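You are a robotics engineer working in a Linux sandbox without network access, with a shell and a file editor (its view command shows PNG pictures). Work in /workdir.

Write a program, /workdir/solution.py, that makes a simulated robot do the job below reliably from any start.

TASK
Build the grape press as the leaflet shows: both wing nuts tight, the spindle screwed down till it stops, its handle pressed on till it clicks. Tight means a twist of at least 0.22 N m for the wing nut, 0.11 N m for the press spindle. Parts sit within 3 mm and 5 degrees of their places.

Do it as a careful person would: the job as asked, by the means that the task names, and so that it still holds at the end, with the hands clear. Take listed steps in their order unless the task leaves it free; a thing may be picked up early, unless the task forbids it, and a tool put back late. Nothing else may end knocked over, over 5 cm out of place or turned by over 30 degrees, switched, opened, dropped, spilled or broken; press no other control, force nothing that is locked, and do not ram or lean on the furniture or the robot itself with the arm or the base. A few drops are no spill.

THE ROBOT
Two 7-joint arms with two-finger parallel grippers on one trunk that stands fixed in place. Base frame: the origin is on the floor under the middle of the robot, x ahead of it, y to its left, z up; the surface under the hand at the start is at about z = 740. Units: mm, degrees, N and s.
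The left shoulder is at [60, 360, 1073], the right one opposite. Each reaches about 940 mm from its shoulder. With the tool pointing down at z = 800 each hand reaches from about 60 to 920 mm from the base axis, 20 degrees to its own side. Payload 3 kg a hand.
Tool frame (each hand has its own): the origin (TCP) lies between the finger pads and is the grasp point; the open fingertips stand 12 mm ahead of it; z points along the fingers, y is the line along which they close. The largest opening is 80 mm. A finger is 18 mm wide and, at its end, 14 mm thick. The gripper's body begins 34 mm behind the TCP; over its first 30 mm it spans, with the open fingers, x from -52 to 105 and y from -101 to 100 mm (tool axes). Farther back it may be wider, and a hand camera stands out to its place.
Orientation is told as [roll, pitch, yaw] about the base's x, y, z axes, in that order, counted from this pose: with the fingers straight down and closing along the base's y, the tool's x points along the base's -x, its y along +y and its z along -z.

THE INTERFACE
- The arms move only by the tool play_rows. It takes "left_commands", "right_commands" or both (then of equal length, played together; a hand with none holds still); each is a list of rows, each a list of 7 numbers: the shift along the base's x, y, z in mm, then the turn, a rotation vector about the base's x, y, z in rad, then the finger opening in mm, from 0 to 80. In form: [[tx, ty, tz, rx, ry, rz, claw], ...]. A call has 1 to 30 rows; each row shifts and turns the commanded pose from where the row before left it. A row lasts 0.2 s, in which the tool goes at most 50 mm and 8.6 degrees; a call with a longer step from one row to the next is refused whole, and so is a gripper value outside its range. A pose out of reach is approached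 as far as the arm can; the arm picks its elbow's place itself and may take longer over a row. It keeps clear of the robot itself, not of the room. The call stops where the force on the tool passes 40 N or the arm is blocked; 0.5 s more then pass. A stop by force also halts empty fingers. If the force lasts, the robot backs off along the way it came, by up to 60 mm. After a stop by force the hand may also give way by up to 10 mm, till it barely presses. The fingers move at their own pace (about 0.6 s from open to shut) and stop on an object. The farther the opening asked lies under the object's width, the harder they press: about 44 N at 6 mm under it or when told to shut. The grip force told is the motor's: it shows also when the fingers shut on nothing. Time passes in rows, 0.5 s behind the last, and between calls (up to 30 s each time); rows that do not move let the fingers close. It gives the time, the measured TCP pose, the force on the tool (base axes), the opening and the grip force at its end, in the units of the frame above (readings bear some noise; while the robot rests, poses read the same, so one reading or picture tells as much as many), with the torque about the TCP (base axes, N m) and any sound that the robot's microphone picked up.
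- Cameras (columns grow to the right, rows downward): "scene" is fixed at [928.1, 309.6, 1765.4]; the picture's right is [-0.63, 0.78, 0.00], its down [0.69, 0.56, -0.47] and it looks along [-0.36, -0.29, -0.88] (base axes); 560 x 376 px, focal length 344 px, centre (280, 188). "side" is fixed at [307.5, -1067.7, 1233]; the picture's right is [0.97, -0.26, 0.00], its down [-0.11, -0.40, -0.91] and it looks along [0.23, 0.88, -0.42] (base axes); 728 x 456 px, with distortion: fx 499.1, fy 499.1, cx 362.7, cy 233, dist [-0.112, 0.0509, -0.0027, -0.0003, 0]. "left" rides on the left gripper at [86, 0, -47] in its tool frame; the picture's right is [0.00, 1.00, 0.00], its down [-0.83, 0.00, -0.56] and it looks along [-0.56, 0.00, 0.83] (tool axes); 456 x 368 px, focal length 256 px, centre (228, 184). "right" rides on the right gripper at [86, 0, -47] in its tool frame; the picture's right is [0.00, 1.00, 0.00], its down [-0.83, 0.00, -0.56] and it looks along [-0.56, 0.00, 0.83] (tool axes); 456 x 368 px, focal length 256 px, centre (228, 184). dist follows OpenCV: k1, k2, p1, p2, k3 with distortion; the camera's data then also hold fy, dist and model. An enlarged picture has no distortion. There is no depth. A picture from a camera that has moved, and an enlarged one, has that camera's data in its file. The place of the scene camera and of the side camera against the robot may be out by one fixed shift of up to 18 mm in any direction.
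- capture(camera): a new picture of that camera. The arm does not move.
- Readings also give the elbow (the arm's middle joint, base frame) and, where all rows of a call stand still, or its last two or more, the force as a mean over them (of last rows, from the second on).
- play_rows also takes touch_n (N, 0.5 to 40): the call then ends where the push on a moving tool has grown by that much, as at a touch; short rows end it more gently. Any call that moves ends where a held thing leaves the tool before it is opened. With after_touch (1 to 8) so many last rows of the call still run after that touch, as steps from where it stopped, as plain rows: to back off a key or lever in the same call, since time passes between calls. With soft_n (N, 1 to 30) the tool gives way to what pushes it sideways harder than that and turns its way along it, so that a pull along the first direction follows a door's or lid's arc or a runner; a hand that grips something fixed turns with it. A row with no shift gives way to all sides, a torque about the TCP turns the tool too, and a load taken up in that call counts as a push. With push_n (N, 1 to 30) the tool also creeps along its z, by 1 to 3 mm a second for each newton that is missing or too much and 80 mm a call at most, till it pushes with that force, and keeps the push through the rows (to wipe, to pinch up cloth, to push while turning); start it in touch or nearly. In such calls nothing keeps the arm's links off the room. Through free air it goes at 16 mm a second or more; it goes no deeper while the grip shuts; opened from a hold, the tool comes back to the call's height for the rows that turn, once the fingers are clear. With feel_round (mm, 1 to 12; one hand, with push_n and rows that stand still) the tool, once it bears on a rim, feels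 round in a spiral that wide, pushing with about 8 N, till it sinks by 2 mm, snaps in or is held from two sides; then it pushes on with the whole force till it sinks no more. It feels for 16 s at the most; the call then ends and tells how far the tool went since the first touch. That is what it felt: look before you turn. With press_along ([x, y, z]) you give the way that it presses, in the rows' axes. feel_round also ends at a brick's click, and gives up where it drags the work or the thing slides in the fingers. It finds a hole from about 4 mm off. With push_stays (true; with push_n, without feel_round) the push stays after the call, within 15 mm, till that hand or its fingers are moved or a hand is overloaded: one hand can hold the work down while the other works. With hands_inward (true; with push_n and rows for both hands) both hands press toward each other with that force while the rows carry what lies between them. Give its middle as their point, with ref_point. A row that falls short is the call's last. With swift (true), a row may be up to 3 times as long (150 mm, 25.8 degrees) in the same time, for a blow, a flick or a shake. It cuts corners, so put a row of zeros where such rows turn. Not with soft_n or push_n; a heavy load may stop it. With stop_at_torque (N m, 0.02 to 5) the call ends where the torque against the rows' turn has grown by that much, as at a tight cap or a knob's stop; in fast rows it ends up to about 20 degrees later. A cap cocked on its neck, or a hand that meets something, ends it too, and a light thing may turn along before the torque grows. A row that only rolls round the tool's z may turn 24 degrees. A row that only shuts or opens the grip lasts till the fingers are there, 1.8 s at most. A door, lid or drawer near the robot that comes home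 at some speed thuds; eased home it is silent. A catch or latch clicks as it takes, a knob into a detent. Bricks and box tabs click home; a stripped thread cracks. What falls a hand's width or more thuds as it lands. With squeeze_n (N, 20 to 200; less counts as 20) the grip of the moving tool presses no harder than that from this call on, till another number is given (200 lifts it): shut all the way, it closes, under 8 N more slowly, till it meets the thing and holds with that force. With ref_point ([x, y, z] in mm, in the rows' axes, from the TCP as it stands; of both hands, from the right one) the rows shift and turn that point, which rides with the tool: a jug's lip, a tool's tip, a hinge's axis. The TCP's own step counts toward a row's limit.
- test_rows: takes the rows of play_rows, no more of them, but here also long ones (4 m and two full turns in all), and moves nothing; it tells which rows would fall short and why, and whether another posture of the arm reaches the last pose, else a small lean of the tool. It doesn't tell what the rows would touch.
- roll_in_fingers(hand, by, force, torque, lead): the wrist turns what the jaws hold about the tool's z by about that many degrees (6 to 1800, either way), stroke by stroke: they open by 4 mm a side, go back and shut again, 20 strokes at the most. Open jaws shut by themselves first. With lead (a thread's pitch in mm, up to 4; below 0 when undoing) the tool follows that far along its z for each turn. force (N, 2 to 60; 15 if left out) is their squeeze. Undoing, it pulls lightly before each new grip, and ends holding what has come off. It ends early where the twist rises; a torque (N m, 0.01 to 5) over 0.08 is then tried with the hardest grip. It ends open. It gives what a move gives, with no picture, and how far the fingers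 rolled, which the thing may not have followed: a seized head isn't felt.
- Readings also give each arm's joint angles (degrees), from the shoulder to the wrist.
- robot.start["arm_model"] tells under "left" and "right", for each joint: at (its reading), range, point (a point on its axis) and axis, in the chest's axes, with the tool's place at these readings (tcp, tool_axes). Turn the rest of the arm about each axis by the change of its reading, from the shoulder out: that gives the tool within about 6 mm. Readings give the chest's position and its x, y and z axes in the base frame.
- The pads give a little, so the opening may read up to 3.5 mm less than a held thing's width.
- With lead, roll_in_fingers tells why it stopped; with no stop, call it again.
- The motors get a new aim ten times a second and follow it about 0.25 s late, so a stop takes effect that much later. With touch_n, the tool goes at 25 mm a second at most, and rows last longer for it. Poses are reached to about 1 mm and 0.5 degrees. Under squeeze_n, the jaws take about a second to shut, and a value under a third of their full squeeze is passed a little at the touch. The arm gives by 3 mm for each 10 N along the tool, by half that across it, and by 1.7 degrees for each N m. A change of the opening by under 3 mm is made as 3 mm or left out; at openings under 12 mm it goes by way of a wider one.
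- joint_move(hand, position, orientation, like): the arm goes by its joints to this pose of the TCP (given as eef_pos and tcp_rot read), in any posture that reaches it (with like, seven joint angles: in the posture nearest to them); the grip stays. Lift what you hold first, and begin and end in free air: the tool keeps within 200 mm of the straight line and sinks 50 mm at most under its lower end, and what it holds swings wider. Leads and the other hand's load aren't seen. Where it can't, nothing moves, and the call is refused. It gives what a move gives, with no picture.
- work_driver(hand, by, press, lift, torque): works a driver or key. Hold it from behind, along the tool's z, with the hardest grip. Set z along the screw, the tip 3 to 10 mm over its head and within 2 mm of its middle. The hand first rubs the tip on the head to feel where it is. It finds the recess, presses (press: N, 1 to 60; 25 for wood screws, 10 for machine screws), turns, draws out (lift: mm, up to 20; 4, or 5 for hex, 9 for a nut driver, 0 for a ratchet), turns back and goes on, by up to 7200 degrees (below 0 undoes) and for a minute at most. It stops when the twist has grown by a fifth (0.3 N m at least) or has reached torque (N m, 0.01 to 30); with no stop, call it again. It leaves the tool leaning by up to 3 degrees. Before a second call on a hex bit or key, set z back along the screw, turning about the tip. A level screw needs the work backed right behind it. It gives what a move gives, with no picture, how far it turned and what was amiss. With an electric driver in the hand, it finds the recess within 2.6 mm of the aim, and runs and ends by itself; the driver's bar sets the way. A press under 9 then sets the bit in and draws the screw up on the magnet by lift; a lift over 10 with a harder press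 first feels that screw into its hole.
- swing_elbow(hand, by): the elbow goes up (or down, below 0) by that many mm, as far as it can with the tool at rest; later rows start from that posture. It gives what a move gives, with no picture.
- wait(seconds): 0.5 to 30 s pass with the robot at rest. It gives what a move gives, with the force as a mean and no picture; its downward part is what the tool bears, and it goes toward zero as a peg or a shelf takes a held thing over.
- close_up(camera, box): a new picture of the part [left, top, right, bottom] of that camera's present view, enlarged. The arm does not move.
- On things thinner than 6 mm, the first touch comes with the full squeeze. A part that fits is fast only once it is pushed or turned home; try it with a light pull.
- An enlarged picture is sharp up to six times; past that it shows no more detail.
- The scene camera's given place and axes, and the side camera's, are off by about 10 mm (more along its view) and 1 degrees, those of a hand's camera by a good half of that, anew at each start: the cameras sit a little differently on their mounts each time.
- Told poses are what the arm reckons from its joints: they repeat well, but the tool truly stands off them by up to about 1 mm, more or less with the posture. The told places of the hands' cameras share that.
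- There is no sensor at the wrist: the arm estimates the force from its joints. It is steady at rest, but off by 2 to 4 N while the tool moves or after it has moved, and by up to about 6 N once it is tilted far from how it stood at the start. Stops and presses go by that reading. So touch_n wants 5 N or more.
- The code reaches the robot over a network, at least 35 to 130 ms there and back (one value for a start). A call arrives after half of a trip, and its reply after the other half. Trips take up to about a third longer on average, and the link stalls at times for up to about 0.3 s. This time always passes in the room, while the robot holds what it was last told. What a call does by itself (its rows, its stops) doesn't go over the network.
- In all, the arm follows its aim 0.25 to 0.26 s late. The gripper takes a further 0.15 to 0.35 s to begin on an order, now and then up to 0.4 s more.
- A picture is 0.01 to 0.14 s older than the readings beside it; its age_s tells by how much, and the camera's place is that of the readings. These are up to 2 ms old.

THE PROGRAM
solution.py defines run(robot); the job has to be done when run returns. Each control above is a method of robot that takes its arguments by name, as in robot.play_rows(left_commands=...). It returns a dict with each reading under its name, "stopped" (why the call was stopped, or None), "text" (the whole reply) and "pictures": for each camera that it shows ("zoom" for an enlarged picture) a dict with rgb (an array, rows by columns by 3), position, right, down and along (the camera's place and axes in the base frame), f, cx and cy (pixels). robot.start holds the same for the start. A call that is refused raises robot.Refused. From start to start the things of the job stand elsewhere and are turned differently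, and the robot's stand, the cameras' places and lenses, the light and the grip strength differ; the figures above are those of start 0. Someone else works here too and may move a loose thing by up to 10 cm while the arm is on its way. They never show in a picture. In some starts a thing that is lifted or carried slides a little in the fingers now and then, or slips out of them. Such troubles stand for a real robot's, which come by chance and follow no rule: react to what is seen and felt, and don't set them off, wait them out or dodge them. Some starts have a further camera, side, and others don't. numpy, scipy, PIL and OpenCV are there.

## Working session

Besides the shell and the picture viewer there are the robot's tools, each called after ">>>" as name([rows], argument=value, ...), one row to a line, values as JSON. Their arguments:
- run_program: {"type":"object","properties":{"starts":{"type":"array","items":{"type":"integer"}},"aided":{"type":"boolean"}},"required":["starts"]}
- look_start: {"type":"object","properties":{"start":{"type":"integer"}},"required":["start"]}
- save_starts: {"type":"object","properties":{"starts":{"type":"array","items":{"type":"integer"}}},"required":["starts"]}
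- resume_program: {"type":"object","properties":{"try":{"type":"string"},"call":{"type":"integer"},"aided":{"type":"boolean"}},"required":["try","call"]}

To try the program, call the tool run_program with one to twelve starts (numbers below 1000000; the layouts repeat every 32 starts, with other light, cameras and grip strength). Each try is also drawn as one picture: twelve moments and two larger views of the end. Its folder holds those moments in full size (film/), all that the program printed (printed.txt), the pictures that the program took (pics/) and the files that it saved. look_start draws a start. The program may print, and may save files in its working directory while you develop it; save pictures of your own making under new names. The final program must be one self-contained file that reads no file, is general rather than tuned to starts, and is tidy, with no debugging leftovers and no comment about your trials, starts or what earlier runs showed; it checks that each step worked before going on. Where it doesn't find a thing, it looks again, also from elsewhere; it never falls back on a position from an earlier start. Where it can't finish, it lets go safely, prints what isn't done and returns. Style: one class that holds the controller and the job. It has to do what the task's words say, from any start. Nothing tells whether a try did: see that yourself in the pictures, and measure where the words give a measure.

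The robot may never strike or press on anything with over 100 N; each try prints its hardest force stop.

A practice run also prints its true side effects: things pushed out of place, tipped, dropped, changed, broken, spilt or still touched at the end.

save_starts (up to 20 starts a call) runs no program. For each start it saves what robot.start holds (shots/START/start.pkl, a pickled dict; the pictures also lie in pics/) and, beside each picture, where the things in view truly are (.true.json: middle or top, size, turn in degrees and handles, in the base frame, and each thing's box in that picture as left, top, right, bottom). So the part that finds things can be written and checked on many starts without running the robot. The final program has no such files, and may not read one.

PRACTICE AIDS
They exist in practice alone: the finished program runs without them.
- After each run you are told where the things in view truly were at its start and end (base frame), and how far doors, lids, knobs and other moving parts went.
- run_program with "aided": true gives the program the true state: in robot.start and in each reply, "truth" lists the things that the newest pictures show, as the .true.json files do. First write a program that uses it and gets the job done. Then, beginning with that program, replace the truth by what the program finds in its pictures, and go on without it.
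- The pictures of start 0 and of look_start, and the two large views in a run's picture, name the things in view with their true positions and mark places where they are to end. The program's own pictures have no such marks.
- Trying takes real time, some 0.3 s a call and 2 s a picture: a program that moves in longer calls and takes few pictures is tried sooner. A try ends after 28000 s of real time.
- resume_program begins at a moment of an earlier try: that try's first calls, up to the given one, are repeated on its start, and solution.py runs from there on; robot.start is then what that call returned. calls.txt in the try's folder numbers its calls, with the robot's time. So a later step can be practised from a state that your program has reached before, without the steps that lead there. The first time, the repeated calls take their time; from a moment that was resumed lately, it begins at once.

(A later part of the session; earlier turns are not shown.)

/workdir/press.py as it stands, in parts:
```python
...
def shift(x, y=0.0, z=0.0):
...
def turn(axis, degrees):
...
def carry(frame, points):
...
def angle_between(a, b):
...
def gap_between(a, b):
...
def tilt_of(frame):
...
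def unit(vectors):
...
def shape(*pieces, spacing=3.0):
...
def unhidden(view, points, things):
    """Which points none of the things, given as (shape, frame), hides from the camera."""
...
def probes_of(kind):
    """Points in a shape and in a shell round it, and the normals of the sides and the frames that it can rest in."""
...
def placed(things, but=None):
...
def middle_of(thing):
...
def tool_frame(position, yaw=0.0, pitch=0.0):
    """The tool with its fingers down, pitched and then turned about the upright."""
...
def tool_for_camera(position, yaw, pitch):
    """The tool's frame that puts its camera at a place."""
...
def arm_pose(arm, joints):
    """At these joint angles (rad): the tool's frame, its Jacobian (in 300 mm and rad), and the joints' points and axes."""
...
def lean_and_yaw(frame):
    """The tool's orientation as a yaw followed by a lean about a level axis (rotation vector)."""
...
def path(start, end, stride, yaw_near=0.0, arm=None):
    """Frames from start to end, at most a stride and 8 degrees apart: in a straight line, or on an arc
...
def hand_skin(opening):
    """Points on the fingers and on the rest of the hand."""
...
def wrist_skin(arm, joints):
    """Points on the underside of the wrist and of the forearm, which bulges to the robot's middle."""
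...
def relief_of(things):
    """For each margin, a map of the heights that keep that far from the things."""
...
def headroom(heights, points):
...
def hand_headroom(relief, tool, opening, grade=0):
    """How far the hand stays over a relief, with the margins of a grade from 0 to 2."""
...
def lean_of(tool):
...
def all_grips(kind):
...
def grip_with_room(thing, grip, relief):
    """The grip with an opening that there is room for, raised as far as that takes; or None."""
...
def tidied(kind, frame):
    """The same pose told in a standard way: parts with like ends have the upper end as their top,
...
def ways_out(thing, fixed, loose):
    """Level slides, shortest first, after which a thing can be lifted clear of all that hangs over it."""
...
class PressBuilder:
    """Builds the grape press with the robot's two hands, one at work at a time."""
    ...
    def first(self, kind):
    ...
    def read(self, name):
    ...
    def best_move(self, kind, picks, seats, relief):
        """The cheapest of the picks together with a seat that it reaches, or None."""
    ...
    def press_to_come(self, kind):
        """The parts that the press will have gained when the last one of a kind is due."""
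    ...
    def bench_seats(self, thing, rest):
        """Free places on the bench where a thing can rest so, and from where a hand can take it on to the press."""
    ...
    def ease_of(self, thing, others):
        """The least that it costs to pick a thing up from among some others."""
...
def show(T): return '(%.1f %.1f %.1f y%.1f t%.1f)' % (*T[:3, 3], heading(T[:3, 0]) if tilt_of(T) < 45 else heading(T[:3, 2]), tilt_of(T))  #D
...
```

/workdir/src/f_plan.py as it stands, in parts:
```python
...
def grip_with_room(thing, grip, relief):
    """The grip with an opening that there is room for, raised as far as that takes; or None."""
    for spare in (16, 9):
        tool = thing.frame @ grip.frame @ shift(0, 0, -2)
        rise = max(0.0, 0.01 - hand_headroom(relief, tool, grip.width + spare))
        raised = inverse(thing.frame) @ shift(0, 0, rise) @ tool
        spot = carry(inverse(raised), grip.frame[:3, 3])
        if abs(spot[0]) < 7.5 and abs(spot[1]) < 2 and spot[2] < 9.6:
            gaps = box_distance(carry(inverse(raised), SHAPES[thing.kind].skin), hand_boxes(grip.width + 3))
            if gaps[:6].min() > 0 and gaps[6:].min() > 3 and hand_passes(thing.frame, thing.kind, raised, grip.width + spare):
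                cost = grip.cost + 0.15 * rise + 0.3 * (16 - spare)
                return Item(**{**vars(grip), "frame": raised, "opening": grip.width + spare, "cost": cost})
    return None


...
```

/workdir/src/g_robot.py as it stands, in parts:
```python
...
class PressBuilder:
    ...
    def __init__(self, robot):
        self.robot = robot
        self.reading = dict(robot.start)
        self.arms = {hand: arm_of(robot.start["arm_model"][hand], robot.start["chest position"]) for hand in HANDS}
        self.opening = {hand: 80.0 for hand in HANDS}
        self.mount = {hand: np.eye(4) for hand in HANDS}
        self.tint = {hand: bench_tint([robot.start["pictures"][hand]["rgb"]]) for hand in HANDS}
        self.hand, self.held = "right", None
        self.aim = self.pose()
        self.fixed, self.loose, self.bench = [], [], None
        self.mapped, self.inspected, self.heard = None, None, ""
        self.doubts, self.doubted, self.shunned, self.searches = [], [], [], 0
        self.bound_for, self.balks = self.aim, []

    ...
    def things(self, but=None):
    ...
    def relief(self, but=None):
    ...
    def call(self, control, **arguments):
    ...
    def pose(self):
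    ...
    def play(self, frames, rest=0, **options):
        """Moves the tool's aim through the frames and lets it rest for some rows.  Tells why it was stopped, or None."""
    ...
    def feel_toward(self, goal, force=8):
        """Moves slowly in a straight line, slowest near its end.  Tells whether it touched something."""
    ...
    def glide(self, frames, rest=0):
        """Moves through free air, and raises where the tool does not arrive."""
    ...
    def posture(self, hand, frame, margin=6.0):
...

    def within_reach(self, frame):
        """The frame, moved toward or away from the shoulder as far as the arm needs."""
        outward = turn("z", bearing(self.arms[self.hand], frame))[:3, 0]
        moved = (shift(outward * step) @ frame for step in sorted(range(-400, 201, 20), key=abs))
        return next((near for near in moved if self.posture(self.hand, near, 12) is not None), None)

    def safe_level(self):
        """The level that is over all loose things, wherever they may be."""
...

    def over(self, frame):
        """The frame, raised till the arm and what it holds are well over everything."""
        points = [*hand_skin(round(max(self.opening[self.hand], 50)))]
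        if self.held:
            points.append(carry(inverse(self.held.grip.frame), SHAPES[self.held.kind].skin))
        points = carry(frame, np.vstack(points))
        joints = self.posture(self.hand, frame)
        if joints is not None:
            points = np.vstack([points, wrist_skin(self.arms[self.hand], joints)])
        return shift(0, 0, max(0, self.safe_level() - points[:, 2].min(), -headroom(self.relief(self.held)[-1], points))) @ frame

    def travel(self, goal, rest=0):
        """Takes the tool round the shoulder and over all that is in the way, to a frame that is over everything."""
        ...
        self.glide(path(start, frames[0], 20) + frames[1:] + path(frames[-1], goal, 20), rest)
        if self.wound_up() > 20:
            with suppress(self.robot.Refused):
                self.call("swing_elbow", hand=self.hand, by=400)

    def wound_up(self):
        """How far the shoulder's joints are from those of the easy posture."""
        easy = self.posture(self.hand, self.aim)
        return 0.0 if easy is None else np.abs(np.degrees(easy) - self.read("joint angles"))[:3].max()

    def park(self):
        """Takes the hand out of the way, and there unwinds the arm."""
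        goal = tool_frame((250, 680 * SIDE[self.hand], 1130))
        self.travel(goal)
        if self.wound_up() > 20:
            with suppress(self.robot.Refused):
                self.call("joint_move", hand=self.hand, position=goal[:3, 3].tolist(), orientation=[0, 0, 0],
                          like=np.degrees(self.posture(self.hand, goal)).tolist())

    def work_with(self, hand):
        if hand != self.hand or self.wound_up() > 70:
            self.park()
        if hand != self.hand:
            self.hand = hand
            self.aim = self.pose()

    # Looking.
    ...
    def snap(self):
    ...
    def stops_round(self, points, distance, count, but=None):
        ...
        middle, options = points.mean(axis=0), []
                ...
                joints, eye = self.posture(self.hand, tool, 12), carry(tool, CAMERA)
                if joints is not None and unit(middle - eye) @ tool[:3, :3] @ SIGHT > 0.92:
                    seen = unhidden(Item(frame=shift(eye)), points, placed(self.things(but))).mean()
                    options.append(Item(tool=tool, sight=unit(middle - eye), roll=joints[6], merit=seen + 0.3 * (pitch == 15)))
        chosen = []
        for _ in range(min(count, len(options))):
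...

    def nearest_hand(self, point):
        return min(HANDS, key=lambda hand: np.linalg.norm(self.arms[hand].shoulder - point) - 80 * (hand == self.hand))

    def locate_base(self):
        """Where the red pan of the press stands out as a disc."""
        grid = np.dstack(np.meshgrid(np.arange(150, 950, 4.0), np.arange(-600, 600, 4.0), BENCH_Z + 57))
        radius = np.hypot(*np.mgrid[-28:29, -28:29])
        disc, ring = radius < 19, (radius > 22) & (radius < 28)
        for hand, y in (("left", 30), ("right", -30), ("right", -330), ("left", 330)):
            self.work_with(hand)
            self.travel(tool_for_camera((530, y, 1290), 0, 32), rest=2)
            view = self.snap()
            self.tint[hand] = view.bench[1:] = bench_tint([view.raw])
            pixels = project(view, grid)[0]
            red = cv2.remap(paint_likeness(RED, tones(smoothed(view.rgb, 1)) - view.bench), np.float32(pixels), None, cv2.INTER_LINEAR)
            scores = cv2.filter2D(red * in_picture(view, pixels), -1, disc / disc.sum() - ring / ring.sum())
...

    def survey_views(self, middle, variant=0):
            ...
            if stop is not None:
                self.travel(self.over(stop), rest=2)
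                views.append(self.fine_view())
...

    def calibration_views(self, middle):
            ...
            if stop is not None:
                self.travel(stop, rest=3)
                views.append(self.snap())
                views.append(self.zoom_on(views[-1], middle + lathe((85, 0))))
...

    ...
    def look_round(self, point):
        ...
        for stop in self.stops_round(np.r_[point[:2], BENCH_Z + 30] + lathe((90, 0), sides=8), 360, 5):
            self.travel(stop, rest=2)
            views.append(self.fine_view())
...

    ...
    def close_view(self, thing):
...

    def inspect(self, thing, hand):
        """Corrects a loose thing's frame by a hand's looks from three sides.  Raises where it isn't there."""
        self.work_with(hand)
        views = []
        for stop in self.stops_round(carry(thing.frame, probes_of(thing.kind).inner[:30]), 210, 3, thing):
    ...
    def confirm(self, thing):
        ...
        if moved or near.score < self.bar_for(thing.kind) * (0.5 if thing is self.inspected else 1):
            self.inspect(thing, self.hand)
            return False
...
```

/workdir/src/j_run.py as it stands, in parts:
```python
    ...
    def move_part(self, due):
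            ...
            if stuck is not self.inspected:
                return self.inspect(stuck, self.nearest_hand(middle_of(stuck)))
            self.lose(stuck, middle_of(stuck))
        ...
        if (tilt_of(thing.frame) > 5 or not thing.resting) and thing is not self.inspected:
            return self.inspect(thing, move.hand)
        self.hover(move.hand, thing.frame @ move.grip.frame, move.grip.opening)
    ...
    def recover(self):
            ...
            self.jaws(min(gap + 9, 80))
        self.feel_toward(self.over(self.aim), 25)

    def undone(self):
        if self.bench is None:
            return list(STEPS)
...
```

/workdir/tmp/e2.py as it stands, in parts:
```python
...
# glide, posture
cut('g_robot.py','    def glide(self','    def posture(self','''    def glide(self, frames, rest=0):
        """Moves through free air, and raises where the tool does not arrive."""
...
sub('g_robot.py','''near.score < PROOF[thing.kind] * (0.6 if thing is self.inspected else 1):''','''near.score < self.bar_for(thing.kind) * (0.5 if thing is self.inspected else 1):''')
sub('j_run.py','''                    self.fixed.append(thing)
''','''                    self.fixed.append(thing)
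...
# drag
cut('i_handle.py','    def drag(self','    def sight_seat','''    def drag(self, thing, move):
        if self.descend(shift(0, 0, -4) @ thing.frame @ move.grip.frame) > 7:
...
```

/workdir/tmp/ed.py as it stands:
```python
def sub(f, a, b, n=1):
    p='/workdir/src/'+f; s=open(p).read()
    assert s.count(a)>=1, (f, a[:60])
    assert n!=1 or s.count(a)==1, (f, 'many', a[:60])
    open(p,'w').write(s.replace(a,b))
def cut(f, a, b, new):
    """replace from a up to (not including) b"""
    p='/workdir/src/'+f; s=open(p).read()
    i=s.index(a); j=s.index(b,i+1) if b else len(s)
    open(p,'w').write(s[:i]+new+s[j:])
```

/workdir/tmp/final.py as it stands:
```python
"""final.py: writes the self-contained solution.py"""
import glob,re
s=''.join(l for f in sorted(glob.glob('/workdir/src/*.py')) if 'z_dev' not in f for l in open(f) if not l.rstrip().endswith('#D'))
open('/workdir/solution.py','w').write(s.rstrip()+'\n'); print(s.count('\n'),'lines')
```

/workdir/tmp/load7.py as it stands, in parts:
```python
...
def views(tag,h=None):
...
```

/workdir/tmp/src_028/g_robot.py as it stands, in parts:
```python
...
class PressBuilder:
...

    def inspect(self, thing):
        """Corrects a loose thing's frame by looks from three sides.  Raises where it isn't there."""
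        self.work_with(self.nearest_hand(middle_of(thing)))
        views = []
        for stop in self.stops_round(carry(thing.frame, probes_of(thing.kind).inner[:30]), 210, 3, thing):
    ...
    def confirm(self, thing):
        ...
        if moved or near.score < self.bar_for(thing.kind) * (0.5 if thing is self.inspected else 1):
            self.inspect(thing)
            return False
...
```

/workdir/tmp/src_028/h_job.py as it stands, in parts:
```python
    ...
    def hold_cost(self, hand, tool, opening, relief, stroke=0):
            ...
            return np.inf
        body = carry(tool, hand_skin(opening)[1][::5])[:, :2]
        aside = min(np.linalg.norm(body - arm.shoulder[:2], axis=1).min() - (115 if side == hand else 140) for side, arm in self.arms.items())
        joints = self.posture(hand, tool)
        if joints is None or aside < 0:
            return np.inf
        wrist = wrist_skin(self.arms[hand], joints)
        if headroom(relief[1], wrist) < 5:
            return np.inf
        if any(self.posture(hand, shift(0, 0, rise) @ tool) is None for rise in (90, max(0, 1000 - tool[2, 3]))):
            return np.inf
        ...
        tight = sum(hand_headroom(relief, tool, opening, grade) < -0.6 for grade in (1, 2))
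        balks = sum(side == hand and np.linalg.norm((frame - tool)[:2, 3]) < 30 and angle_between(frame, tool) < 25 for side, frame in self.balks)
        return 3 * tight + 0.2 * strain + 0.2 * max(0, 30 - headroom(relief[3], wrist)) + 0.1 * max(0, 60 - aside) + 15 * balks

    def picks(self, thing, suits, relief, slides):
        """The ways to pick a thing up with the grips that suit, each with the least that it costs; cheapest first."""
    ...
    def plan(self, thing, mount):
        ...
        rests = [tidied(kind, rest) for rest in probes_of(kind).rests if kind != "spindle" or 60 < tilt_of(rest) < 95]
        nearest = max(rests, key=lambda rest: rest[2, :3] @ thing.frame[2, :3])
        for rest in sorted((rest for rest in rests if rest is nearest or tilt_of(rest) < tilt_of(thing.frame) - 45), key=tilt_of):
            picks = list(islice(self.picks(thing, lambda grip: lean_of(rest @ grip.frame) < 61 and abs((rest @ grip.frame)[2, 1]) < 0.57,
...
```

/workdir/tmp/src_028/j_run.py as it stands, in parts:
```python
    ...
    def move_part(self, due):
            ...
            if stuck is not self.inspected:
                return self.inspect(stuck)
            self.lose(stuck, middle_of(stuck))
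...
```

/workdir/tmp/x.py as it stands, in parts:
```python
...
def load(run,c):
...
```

```bash
cd /workdir; cat > tmp/e1.py <<'E'
from ed import *
sub('h_job.py','''        nearest = max(rests, key=lambda rest: rest[2, :3] @ thing.frame[2, :3])
''','''        rests = [max(rest, rest @ turn("z", 180), key=lambda way: way[2, :3] @ thing.frame[2, :3]) for rest in rests]
        nearest = max(rests, key=lambda rest: rest[2, :3] @ thing.frame[2, :3])
''')
cut('h_job.py','        body = carry(tool, hand_skin(opening)[1][::5])','        wrist = wrist_skin','''        joints = self.posture(hand, tool)
        aside = -1 if joints is None else self.room_aside(hand, tool, joints)
        if aside < 0:
            return np.inf
''')
cut('h_job.py','        balks = sum(','    def picks','''        return (3 * tight + 0.2 * strain + 0.2 * max(0, 30 - headroom(relief[3], wrist)) + 0.15 * max(0, 60 - aside)
                + self.balk_cost(hand, tool))

''')
sub('g_robot.py','''    def within_reach(self, frame):''','''    def room_aside(self, hand, tool, joints):
        """How much room a hand and its wrist have to spare beside the two shoulders."""
        body, wrist = carry(tool, hand_skin(50)[1][::5])[:, :2], arm_pose(self.arms[hand], joints)[2][5, :2]
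        own, other = (self.arms[side].shoulder[:2] for side in sorted(HANDS, key=lambda side: side != hand))
        return min(np.linalg.norm(body - own, axis=1).min() - 115, np.linalg.norm(body - other, axis=1).min() - 140,
                   np.linalg.norm(wrist - other) - 265)

    def balk_cost(self, hand, tool):
        """A cost for each time that the hand has had trouble at such a frame, or near it."""
        aways = [(np.linalg.norm((frame - tool)[:2, 3]), angle_between(frame, tool)) for side, frame in self.balks if side == hand]
        return sum(12 * (gap < 30 and angle < 25) + 3 * (gap < 100) for gap, angle in aways)

    def within_reach(self, frame):''')
cut('g_robot.py','        if self.wound_up() > 20:\n            with suppress(self.robot.Refused):\n                self.call("swing_elbow"','    def wound_up','''        if self.wound_up() > 20:
            self.raise_elbow(rest)

    def raise_elbow(self, rest):
        """Swings the elbow up.  The tool dips while it swings, so it is lifted for that."""
        start = self.aim
        self.glide(path(start, shift(0, 0, 50) @ self.over(shift(0, 0, -10) @ start) if False else self.over(start, 50), 20))
        with suppress(self.robot.Refused):
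            self.call("swing_elbow", hand=self.hand, by=400)
        self.glide(path(self.aim, start, 20), rest)

'''.replace('shift(0, 0, 50) @ self.over(shift(0, 0, -10) @ start) if False else ',''))
sub('g_robot.py','''    def over(self, frame):
        """The frame, raised till the arm and what it holds are well over everything."""''','''    def over(self, frame, more=0):
        """The frame, raised till the arm and what it holds are well over everything, or by more than that."""''')
sub('g_robot.py','''        return shift(0, 0, max(0, self.safe_level() - points[:, 2].min(), -headroom(self.relief(self.held)[-1], points))) @ frame
''','''        rise = max(self.safe_level() - points[:, 2].min(), -headroom(self.relief(self.held)[-1], points))
        return shift(0, 0, max(0, rise + more)) @ frame
''')
cut('g_robot.py','    def park','    def work_with','''    def park(self):
        """Takes the hand out of the way and unwinds the arm.  Where the usual way is barred, the arm goes by its joints."""
        goal = tool_frame((250, 680 * SIDE[self.hand], 1130))
        try:
            self.travel(goal)
        except RuntimeError:
            self.play(path(self.aim, shift(0, 0, max(0, goal[2, 3] - self.aim[2, 3])) @ self.aim, 20))
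        if self.aim[2, 3] > goal[2, 3] - 30 and (self.wound_up() > 20 or gap_between(self.aim, goal) > 5):
            with suppress(self.robot.Refused):
                self.call("joint_move", hand=self.hand, position=goal[:3, 3].tolist(), orientation=[0, 0, 0],
                          like=np.degrees(self.posture(self.hand, goal)).tolist())
            self.aim = self.pose()
        if gap_between(self.aim, goal) > 30:
            raise RuntimeError("the arm does not get out of the way")

''')
sub('g_robot.py','''                if joints is not None and unit(middle - eye) @ tool[:3, :3] @ SIGHT > 0.92:
                    seen = unhidden(Item(frame=shift(eye)), points, placed(self.things(but))).mean()
                    options.append(Item(tool=tool, sight=unit(middle - eye), roll=joints[6], merit=seen + 0.3 * (pitch == 15)))
''','''                if joints is not None and unit(middle - eye) @ tool[:3, :3] @ SIGHT > 0.92 and self.room_aside(self.hand, tool, joints) > 40:
                    seen = unhidden(Item(frame=shift(eye)), points, placed(self.things(but))).mean()
                    worth = seen + 0.3 * (pitch == 15) - 0.1 * self.balk_cost(self.hand, tool)
                    options.append(Item(tool=tool, sight=unit(middle - eye), roll=joints[6], merit=worth))
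''')
cut('g_robot.py','    def nearest_hand','    def locate_base','''    def nearest_hand(self, point):
        """The hand that is best placed to look at a point."""
        return min(HANDS, key=lambda hand: np.linalg.norm(self.arms[hand].shoulder - point) - 150 * (hand == self.hand))

    def go_look(self, stop):
        """Travels to a stop of the camera, or as far as the arm gets."""
        try:
            self.travel(stop, rest=3)
        except RuntimeError:
            if self.reading["stopped"]:
                raise
            self.balks.append((self.hand, stop))
            self.play([], rest=3)

''')
sub('g_robot.py','self.travel(tool_for_camera((530, y, 1290), 0, 32), rest=2)','self.go_look(tool_for_camera((530, y, 1290), 0, 32))')
sub('g_robot.py','self.travel(self.over(stop), rest=2)','self.go_look(self.over(stop))')
sub('g_robot.py','''                self.travel(stop, rest=3)
                views.append(self.snap())''','''                self.go_look(stop)
                views.append(self.snap())''')
sub('g_robot.py','self.travel(stop, rest=2)','self.go_look(stop)')
sub('g_robot.py','''            self.travel(stop, rest=3)
            views.append(self.close_view(thing))''','''            self.go_look(stop)
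            views.append(self.close_view(thing))''')
sub('g_robot.py','''    def inspect(self, thing, hand):
        """Corrects a loose thing's frame by a hand's looks from three sides.  Raises where it isn't there."""
        self.work_with(hand)
''','''    def inspect(self, thing):
        """Corrects a loose thing's frame by looks from three sides.  Raises where it isn't there."""
        self.work_with(self.nearest_hand(middle_of(thing)))
''')
sub('g_robot.py','self.inspect(thing, self.hand)','self.inspect(thing)')
sub('i_handle.py','self.inspect(thing, self.hand)','self.inspect(thing)')
sub('j_run.py','self.inspect(stuck, self.nearest_hand(middle_of(stuck)))','self.inspect(stuck)')
sub('j_run.py','self.inspect(thing, move.hand)','self.inspect(thing)')
sub('j_run.py','''        self.aim = self.pose()
        gap, low''','''        self.aim, barred = self.pose(), "out of reach" in self.reading["text"]
        gap, low''')
sub('j_run.py','''        self.feel_toward(self.over(self.aim), 25)
''','''        self.feel_toward(self.over(self.aim), 25)
        if barred:
            self.park()
''')
E
cd tmp; python e1.py; cd ..; python -c "import dev"; sed -n '/def travel/,/def work_with/p' src/g_robot.py; cd tmp; python x.py; ls *.py | tr '\n' ' '
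```

```text
    def travel(self, goal, rest=0):
        """Takes the tool round the shoulder and over all that is in the way, to a frame that is over everything."""
        start, posture, self.bound_for = self.aim, self.posture(self.hand, goal), goal
        roll = 0.0 if posture is None else np.degrees(posture[6]) - self.read("joint angles")[6]
        frames = [start, *path(start, goal, 38, SIDE[self.hand] * roll, self.arms[self.hand])]
        rises, rows = np.array([self.over(frame)[2, 3] - frame[2, 3] for frame in frames]), np.arange(len(frames))
        needs = np.where(rises > 2, rises + [frame[2, 3] for frame in frames], 0)
        heights = (needs - 25 * np.maximum(np.abs(rows - rows[:, None]) - 1, 0)).max(axis=1)
        frames = [shift(0, 0, max(0, height - frame[2, 3])) @ frame for frame, height in zip(frames, heights)]
        self.glide(path(start, frames[0], 20) + frames[1:] + path(frames[-1], goal, 20), rest)
        if self.wound_up() > 20:
            self.raise_elbow(rest)

    def raise_elbow(self, rest):
        """Swings the elbow up.  The tool dips while it swings, so it is lifted for that."""
        start = self.aim
        self.glide(path(start, self.over(start, 50), 20))
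        with suppress(self.robot.Refused):
            self.call("swing_elbow", hand=self.hand, by=400)
        self.glide(path(self.aim, start, 20), rest)

    def wound_up(self):
        """How far the shoulder's joints are from those of the easy posture."""
        easy = self.posture(self.hand, self.aim)
        return 0.0 if easy is None else np.abs(np.degrees(easy) - self.read("joint angles"))[:3].max()

    def park(self):
        """Takes the hand out of the way and unwinds the arm.  Where the usual way is barred, the arm goes by its joints."""
        goal = tool_frame((250, 680 * SIDE[self.hand], 1130))
        try:
            self.travel(goal)
        except RuntimeError:
            self.play(path(self.aim, shift(0, 0, max(0, goal[2, 3] - self.aim[2, 3])) @ self.aim, 20))
        if self.aim[2, 3] > goal[2, 3] - 30 and (self.wound_up() > 20 or gap_between(self.aim, goal) > 5):
            with suppress(self.robot.Refused):
                self.call("joint_move", hand=self.hand, position=goal[:3, 3].tolist(), orientation=[0, 0, 0],
                          like=np.degrees(self.posture(self.hand, goal)).tolist())
            self.aim = self.pose()
        if gap_between(self.aim, goal) > 30:
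            raise RuntimeError("the arm does not get out of the way")

    def work_with(self, hand):
029_start54 434 (476.1 436.0 746.4 y166.4 t90.1) [-0. -1. -0.] ways [array([0., 0., 0.])]
cal1.py cal2.py clip.py col.py dbg.py dbg2.py det.py e1.py e2.py ed.py final.py hold.py hold2.py k.py load7.py loadS.py m1.py n41.py n41b.py n41c.py plan1.py press028.py reach.py rel.py replay.py seats.py shapefit.py sm.py st.py t1.py t2.py t3.py t4.py t5.py t6.py t7.py v1.py why.py wr.py wrap.py x.py Traceback (most recent call last):
  File "/workdir/tmp/x.py", line 9, in <module>
    print('  picks',[(p.hand[0],round(p.cost,1),round(lean_of(t.frame@p.grip.frame)),p.grip.width,round(p.grip.frame[2,3]),p.grip.mounts) for p in islice(j.picks(t,lambda g:True,relief,ways_out(t,j.fixed,j.loose)),6)])
                                                                                                                                                   ~~~~~~^^^^^^^^^^^^^^^^^^^^^^^^^^^^^^^^^^^^^^^^^^^^^^^^^^^^^^^^^^^^^^^
  File "/workdir/press.py", line 1561, in picks
    cost = self.hold_cost(hand, thing.frame @ fitted.frame, fitted.opening, relief) if fitted else np.inf
           ~~~~~~~~~~~~~~^^^^^^^^^^^^^^^^^^^^^^^^^^^^^^^^^^^^^^^^^^^^^^^^^^^^^^^^^^
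  File "/workdir/press.py", line 1530, in hold_cost
    aside = -1 if joints is None else self.room_aside(hand, tool, joints)
                                      ~~~~~~~~~~~~~~~^^^^^^^^^^^^^^^^^^^^
  File "/workdir/press.py", line 1229, in room_aside
    body, wrist = carry(tool, hand_skin(50)[1][::5])[:, :2], arm_pose(self.arms[hand], joints)[2][5, :2]
                                                             ~~~~~~~~~~~~~~~~~~~~~~~~~~~~~~~~~~~~^^^^^^^
TypeError: list indices must be integers or slices, not tuple
```

```bash
cd /workdir; sed -i 's/joints)\[2\]\[5, :2\]/joints)[2][5][:2]/' src/g_robot.py; python -c "import dev"; cat tmp/plan1.py
```

```text
from loadS import *
class R: pass
def make(n):
    r=R(); r.start=pickle.load(open(f'/workdir/shots/{n}/start.pkl','rb'))
    j=PressBuilder(r); things,j.bench=pickle.load(open(f'/workdir/data/found{n}.pkl','rb'))
    b=np.reshape(j.bench,(-1,2)); j.bench=np.array([b.min(0),b.max(0)])
    for t in things:
        if t.kind=='base': t.frame[2,3]=740
    for t in things: t.frame=tidied(t.kind,t.frame); t.resting=getattr(t,'resting',True); t.shut_in=None; t.moves=0
    j.fixed=[t for t in things if t.kind in FIXTURES]; j.loose=[t for t in things if t.kind not in FIXTURES]; j.lowest=CARRY_Z
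    return j
def draw(j,name,marks=()):
    r=relief_of(j.things())[0]; im=cv2.applyColorMap(np.uint8(np.clip((r-740)*1.3,0,255)),cv2.COLORMAP_TURBO)
    for mark in marks: c=cells_of(middle_of(mark)[None]); cv2.circle(im,(int(c[1][0]),int(c[0][0])),20,(255,255,255),1)
    lo,hi=np.array(cells_of(j.bench)).T
    cv2.imwrite(name,im[lo[0]:hi[0],lo[1]:hi[1]][::-1,::-1])
if __name__=='__main__':
  for n in map(int,sys.argv[1:]):
    j=make(n); out=[]; T=time.time()
    for kind in STEPS:
        for _ in range(16):
            c=[t for t in j.loose if t.kind==kind]
            if not c: break
            t=time.time(); o=j.next_move(kind); t=time.time()-t
            if not o:
                out.append(kind+' NONE'+show(inverse(j.first('base').frame)@c[0].frame)); draw(j,f'none{n}{kind}.png',c); pickle.dump((j.fixed,j.loose),open(f'none{n}{kind}.pkl','wb'))
                j.forget(c[0]); j.fixed.append(Item(kind=kind,frame=j.open_places(kind)[0])); continue
            thing,m=o; j.hand=m.hand; thing.moves+=1
            if m.seat is None:
                out.append(thing.kind+' DRAG%s lean %d (%.0fs)'%(m.slide.round().tolist(),lean_of(thing.frame@m.grip.frame),t)); thing.frame=shift(m.slide)@thing.frame; thing.shut_in=None; continue
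            final=m.seat.place is not None
            s=thing.kind[:3]+('' if final else '>')+' %s%d/%d'%(m.hand[0].upper(),lean_of(thing.frame@m.grip.frame),lean_of(m.goal@m.grip.frame))+('c%d'%m.cost if m.cost>(15 if final else 30) else '')+('(%.0fs)'%t if t>14 else '')+('s%d'%np.linalg.norm(m.slide) if m.slide.any() else '')
            thing.frame=tidied(thing.kind,m.goal); thing.resting=True; thing.shut_in=False
            if final: j.forget(thing); j.fixed.append(thing); thing.frame=m.seat.place
            if s[5:] not in('0/0','7/7','14/14','15/15'): out.append(s)
        else: out.append('LOOP')
    print(n,'%.0fs'%(time.time()-T),'; '.join(out),flush=True)
```

```bash
cd /workdir/tmp; sed -i 's/; j.lowest=CARRY_Z//' plan1.py; export OMP_NUM_THREADS=1; (python plan1.py $(seq 0 2 31) > p1.txt 2>&1 &) ; timeout 570 python plan1.py $(seq 1 2 31) > p2.txt 2>&1; cat p1.txt p2.txt | cut -c1-260
```

```text
0 23s sle R15/15c15; sle L22/22c19; spi> R20/0; nut> R29/29; spi R30/52
2 26s spi> L14/14; sta> L0/0; sta> L29/59; spi L30/52; han> L22/22
4 36s spindle DRAG[23.0, 9.0, 0.0] lean 0 (4s); spi> R29/30c35; sta R15/14; sta R22/22; sta> L7/7; sle R19/22; spi R30/52; han> R14/14
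6 59s sta R0/0(17s); sta R7/7c18; sta> R22/22; ram L14/14s44; sle R2/0; bea> L0/0c37; nut L7/7c19; spi> L11/29; spi L38/45; han R1/0
8 35s sta L15/15c16; sta> L30/30s8; sle L22/22c17; spi R30/52
1 29s sta L7/7c15; sta> R18/59c33; sle L22/22; spi R30/52c16
3 43s sle> L15/14; sta L14/15; sta> L0/0; spi> R6/8; spi L30/52
5 28s nut> R37/37c46; sta L0/0c17; spi> R0/0; sle R44/45; spi R30/52
7 38s sle> L30/30; ram> L0/0; sta> L7/7; sta> L37/52; spi R30/52
9 29s sle> L7/7; spi R53/29
11 26s sta> L37/52; sta> L30/60; sle L52/52c22s8; spi R30/52
Traceback (most recent call last):
  File "/workdir/tmp/plan1.py", line 19, in <module>
    j=make(n); out=[]; T=time.time()
  File "/workdir/tmp/plan1.py", line 5, in make
    j=PressBuilder(r); things,j.bench=pickle.load(open(f'/workdir/data/found{n}.pkl','rb'))
                                                  ~~~~^^^^^^^^^^^^^^^^^^^^^^^^^^^^^^^^^^^^
FileNotFoundError: [Errno 2] No such file or directory: '/workdir/data/found13.pkl'
```

```bash
cd /workdir/tmp; pkill -f plan1.py; tail -3 p1.txt | cut -c1-200; python - <<'E'
s=open('plan1.py').read()
i=s.index('def make(n)'); j=s.index('def draw')
s=s[:i]+'''import glob
def make(n):
    d=sorted(glob.glob(f'/workdir/runs/*_start{n}/state'))[-1]; f=min(glob.glob(d+'/*.pkl'),key=lambda f:int(f.split('/')[-1][:-4]))
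    j=PressBuilder.__new__(PressBuilder); j.__dict__.update(pickle.load(open(f,'rb'))); j.balks=[]; j.shunned=[]
    return j
'''+s[j:]
open('plan1.py','w').write(s)
E
export OMP_NUM_THREADS=1; (python plan1.py $(seq 42 2 59) > p1.txt 2>&1 &) ; timeout 570 python plan1.py $(seq 45 2 59) > p2.txt 2>&1; sleep 60; cat p1.txt p2.txt | cut -c1-260
```

```text
4 36s spindle DRAG[23.0, 9.0, 0.0] lean 0 (4s); spi> R29/30c35; sta R15/14; sta R22/22; sta> L7/7; sle R19/22; spi R30/52; han> R14/14
6 59s sta R0/0(17s); sta R7/7c18; sta> R22/22; ram L14/14s44; sle R2/0; bea> L0/0c37; nut L7/7c19; spi> L11/29; spi L38/45; han R1/0
8 35s sta L15/15c16; sta> L30/30s8; sle L22/22c17; spi R30/52
42 26s beam DRAG[-23.0, 9.0, 0.0] lean 0 (5s); sta R22/22; sta L15/15s8; sta> R37/52c33; bea> R15/15s8; spi L30/52
44 30s sta> L0/0; sta> L37/52; ram L7/7s8; spi> R1/14; spi L30/52
46 24s sta L0/0s8; sta> L13/7; sta> L44/45; nut> R29/29; spi R38/45c17; han R1/0
48 20s sta R15/15s8; spi> R0/0; spi R30/52; han R1/0
50 35s nut> L0/0; sta L7/7c15; spi> R11/6; spi R30/52
52 22s sta L14/15; nut> L0/0s8; spi R30/52c15; han R2/0
54 29s sle> R0/0; nut> R45/45c58; sta> L0/0; sta> L30/59; ram L7/7s16; spi> R1/21; spi R30/52
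56 82s sta L0/0c15; sta R15/15c15; sta R7/7c15; sleeve NONE(-78.6 58.9 0.0 y-0.0 t0.0); nut> L15/14; nut> L30/30; spi> R0/0; spi R30/52
58 40s sta> L0/0; sta> R14/15c32; sta> R37/52; spi> R2/0; spi R30/52; han> R22/22s8
45 33s sta> L0/0; spi> R0/0; spi R30/52
47 36s sle L30/30; bea L7/7s16
49 124s sta R0/0(20s); sta R22/22c24; sta> R29/29; stave NONE(-127.2 336.0 7.0 y-178.1 t90.0); nut R7/7c18; spi> R6/6; spi L30/52; han> R30/30
51 62s sta> L0/0; sta> L29/30; sta> R30/30; spi> R2/21; spi R30/52
53 26s sta L0/0c16; sta L7/7c15; sle R37/37c18; spi> R0/0; spi R30/52
55 21s nut> L15/14; sta L22/22; sta L0/0c17; sta> L0/0; nut L7/7c15; spi R38/45
57 21s nut> R14/14; sta R22/22; spi> R0/0; sle R22/22c17; nut L7/7c19; spi R30/52
59 27s sta R22/22; sta> L14/14; sta> L15/15; sta> L30/59; sle L22/22c16; spi R53/29c15; han R3/0
```

```bash
cd /workdir/tmp; cat > x2.py <<'E'
from plan1 import *
np.set_printoptions(suppress=True,linewidth=150)
j=make(56); print([(t.kind,show(t.frame)) for t in j.loose if t.kind=='sleeve'], show(j.first('base').frame))
t=[t for t in j.loose if t.kind=='sleeve' and t.frame[1,3]>0][0]
print(ways_out(t,j.fixed,j.loose), j.ease_of(t,j.fixed), j.ease_of(t,j.things(t)), j.ease_of(t, j.fixed + j.press_to_come(t.kind)))
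j=make(49); j.fixed,j.loose=pickle.load(open('none49stave.pkl','rb')); t=[t for t in j.loose if t.kind=='stave'][0]; relief=j.relief(t)
print(show(t.frame),'  picks',[(p.hand[0],round(float(p.cost),1),round(lean_of(t.frame@p.grip.frame)),p.grip.width,round(p.grip.frame[2,3])) for p in islice(j.picks(t,lambda g:True,relief,ways_out(t,j.fixed,j.loose)),16)])
for rest in [tidied('stave',r) for r in probes_of('stave').rests]:
    rest=max(rest, rest @ turn("z", 180), key=lambda way: way[2, :3] @ t.frame[2, :3])
    picks=list(islice(j.picks(t,lambda grip: lean_of(rest @ grip.frame) < 61 and abs((rest @ grip.frame)[2, 1]) < 0.57,relief,[np.zeros(3)]),12))
    seats=j.bench_seats(t,rest); m=picks and j.best_move('stave',picks,seats,relief)
    print('   rest',rest[2].round(2),len(picks),len(seats),m and round(m.cost))
t=[t for t in make(49).loose if t.kind=='stave' and tilt_of(t.frame)>45][0]; print(show(t.frame))
E
python x2.py; python -c "
import cv2,numpy as np
a=cv2.imread('none56sleeve.png');b=cv2.imread('none49stave.png');h=min(a.shape[0],b.shape[0]);cv2.imwrite('m.png',cv2.resize(np.hstack([a[:h],b[:h]]),None,fx=.8,fy=.8))"
```

```text
[('sleeve', '(612.0 -266.6 740.0 y0.0 t0.0)'), ('sleeve', '(459.2 58.9 740.0 y-0.0 t0.0)')] (537.8 0.0 740.0 y0.0 t0.0)
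[array([0., 0., 0.])] inf inf inf
(310.5 435.8 747.0 y-178.2 t90.0)   picks []
   rest [-1. -0.  0. 15.] 0 120 []
   rest [0. 1. 0. 7.] 0 120 []
   rest [0. 0. 1. 0.] 0 120 []
   rest [-0.  0. -1. 95.] 0 120 []
(310.5 435.8 747.0 y-178.2 t90.0)
```

View /workdir/tmp/m.png

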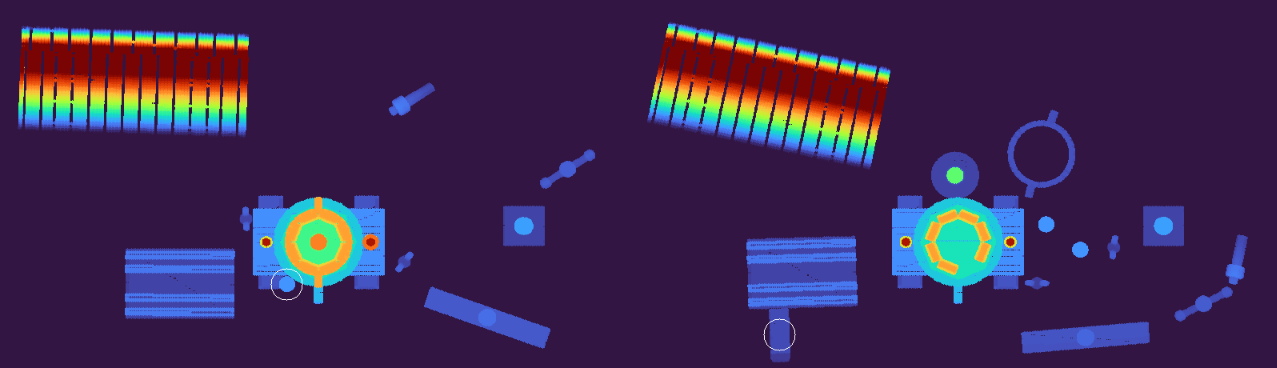

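```bash
cd /workdir/tmp; cat > why.py <<'E'
from plan1 import *
from collections import Counter
def why(j,t,others):
    relief=relief_of(others); C={}
    for grip in all_grips(t.kind):
        tool=t.frame@grip.frame
        if not(tool[2,2]<-.49 and abs(tool[2,1])<.57): continue
        f=grip_with_room(t,grip,relief)
        if not f: C.setdefault('room',[]).append((round(hand_headroom(relief,tool@shift(0,0,-2),grip.width+9),1),round(lean_of(tool)),round(lean_and_yaw(tool)[1]),round(grip.frame[2,3]))); continue
        tool=t.frame@f.frame
        for hand in HANDS:
            jo=j.posture(hand,tool)
            if jo is None: r='ik'
            elif j.room_aside(hand,tool,jo)<0: r='aside'
            elif headroom(relief[1],wrist_skin(j.arms[hand],jo))<5: r='wrist'
            elif any(j.posture(hand, shift(0, 0, rise) @ tool) is None for rise in (90, max(0, 1000 - tool[2, 3]))): r='lift'
            else: r='ok'
            C.setdefault(hand+' '+r,[]).append((round(j.room_aside(hand,tool,jo)) if jo is not None else 0,round(lean_of(tool)),round(lean_and_yaw(tool)[1]),round(grip.frame[2,3])))
    for k,v in C.items(): print('  ',k,len(v),[tuple(map(float,x)) for x in sorted(v,reverse=True)[:6]])
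if __name__=='__main__':
    j=make(56); t=[t for t in j.loose if t.kind=='sleeve' and t.frame[1,3]>0][0]; why(j,t,j.fixed); print()
    j=make(49); t=[t for t in j.loose if t.kind=='stave' and tilt_of(t.frame)>45][0]; why(j,t,j.fixed)
    print(np.degrees(j.arms['left'].limits).round(), j.bench)
E
python why.py
```

```text
   room 816 [(-13.2, 8.0, -30.0, 32.0), (-13.4, 23.0, 150.0, 32.0), (-13.4, 23.0, -30.0, 32.0), (-13.6, 15.0, 150.0, 32.0), (-13.6, 15.0, -30.0, 32.0), (-14.9, 30.0, 150.0, 32.0)]

   room 101 [(-7.5, 45.0, 2.0, 86.0), (-7.5, 45.0, -178.0, 22.0), (-9.5, 52.0, -178.0, 86.0), (-9.5, 52.0, -178.0, 64.0), (-9.5, 52.0, -178.0, 45.0), (-9.5, 52.0, -178.0, 22.0)]
   left ik 67 [(0.0, 45.0, -178.0, 86.0), (0.0, 45.0, -178.0, 64.0), (0.0, 45.0, -178.0, 45.0), (0.0, 38.0, -178.0, 86.0), (0.0, 38.0, -178.0, 64.0), (0.0, 38.0, -178.0, 45.0)]
   right ik 64 [(0.0, 45.0, -178.0, 86.0), (0.0, 45.0, -178.0, 64.0), (0.0, 45.0, -178.0, 45.0), (0.0, 38.0, 2.0, 86.0), (0.0, 38.0, -178.0, 64.0), (0.0, 38.0, -178.0, 45.0)]
   left lift 2 [(45.0, 23.0, 2.0, 22.0), (11.0, 38.0, 2.0, 86.0)]
   right aside 5 [(-177.0, 23.0, 2.0, 86.0), (-177.0, 23.0, -178.0, 86.0), (-194.0, 30.0, 2.0, 86.0), (-194.0, 30.0, -178.0, 86.0), (-211.0, 38.0, -178.0, 86.0)]
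[[-164.  164.]
 [ -99.   99.]
 [-164.  164.]
 [   6.  174.]
 [-164.  164.]
 [ -33.  179.]
 [-209.  119.]] [[ 201.41575426 -496.27772487]
 [ 891.41575426  697.72227513]]
```

```bash
cd /workdir; cat > tmp/e1.py <<'E'
from ed import *
sub('f_plan.py','''    """The grip with an opening that there is room for, raised as far as that takes; or None."""
    for spare in (16, 9):
        tool = thing.frame @ grip.frame @ shift(0, 0, -2)
''','''    """The grip with an opening that there is room for, raised or off the middle as far as that takes; or None."""
    for spare, off in ((16, 0), (9, 0), (8, 4.5), (8, -4.5)):
        tool = thing.frame @ grip.frame @ shift(off, 0, -2)
''')
sub('f_plan.py','cost = grip.cost + 0.15 * rise + 0.3 * (16 - spare)','cost = grip.cost + 0.15 * rise + 0.3 * (16 - spare) + abs(off)')
sub('h_job.py','if any(self.posture(hand, shift(0, 0, rise) @ tool) is None for','if any(self.posture(hand, shift(0, 0, rise) @ tool, 2) is None for')
E
cd tmp; python e1.py; sed -i 's/@ tool) is None for rise/@ tool,2) is None for rise/' why.py; python why.py | cut -c1-250;  export OMP_NUM_THREADS=1; (python plan1.py 49 > p1.txt 2>&1 &) ; python plan1.py 56; sleep 20; cat p1.txt
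```

```text
   room 811 [(-13.2, 8.0, -30.0, 32.0), (-13.4, 23.0, 150.0, 32.0), (-13.4, 23.0, -30.0, 32.0), (-13.6, 15.0, 150.0, 32.0), (-13.6, 15.0, -30.0, 32.0), (-14.9, 30.0, 150.0, 32.0)]
   left ok 5 [(275.0, 0.0, -15.0, 32.0), (265.0, 8.0, -15.0, 32.0), (264.0, 8.0, 165.0, 32.0), (239.0, 15.0, -15.0, 32.0), (233.0, 15.0, 165.0, 32.0)]
   right ok 5 [(229.0, 0.0, -15.0, 32.0), (223.0, 8.0, 165.0, 32.0), (223.0, 8.0, -15.0, 32.0), (214.0, 15.0, -15.0, 32.0), (208.0, 15.0, 165.0, 32.0)]

   room 89 [(-7.5, 45.0, 2.0, 86.0), (-7.5, 45.0, -178.0, 22.0), (-9.5, 52.0, -178.0, 86.0), (-9.5, 52.0, -178.0, 64.0), (-9.5, 52.0, -178.0, 45.0), (-9.5, 52.0, -178.0, 22.0)]
   left ik 78 [(0.0, 45.0, -178.0, 86.0), (0.0, 45.0, -178.0, 64.0), (0.0, 45.0, -178.0, 45.0), (0.0, 38.0, -178.0, 86.0), (0.0, 38.0, -178.0, 64.0), (0.0, 38.0, -178.0, 45.0)]
   right ik 76 [(0.0, 45.0, -178.0, 86.0), (0.0, 45.0, -178.0, 64.0), (0.0, 45.0, -178.0, 45.0), (0.0, 38.0, 2.0, 86.0), (0.0, 38.0, -178.0, 64.0), (0.0, 38.0, -178.0, 45.0)]
   left ok 3 [(57.0, 23.0, 2.0, 6.0), (45.0, 23.0, 2.0, 22.0), (11.0, 38.0, 2.0, 86.0)]
   right aside 5 [(-177.0, 23.0, 2.0, 86.0), (-177.0, 23.0, -178.0, 86.0), (-194.0, 30.0, 2.0, 86.0), (-194.0, 30.0, -178.0, 86.0), (-211.0, 38.0, -178.0, 86.0)]
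[[-164.  164.]
 [ -99.   99.]
 [-164.  164.]
 [   6.  174.]
 [-164.  164.]
 [ -33.  179.]
 [-209.  119.]] [[ 201.41575426 -496.27772487]
 [ 891.41575426  697.72227513]]
56 48s sta R0/0(17s); sle> R0/0; sta L0/0c15; sta R15/15c15; sta R7/7c15; sta> R7/7; nut L7/7c17; nut> L30/30; spi R33/52c29
49 56s sta R22/22c24; sta> R29/29; sta> L22/22c43; sta> R30/59; nut R7/7c18; spi> R0/0; spi L30/52; han> R22/22
```

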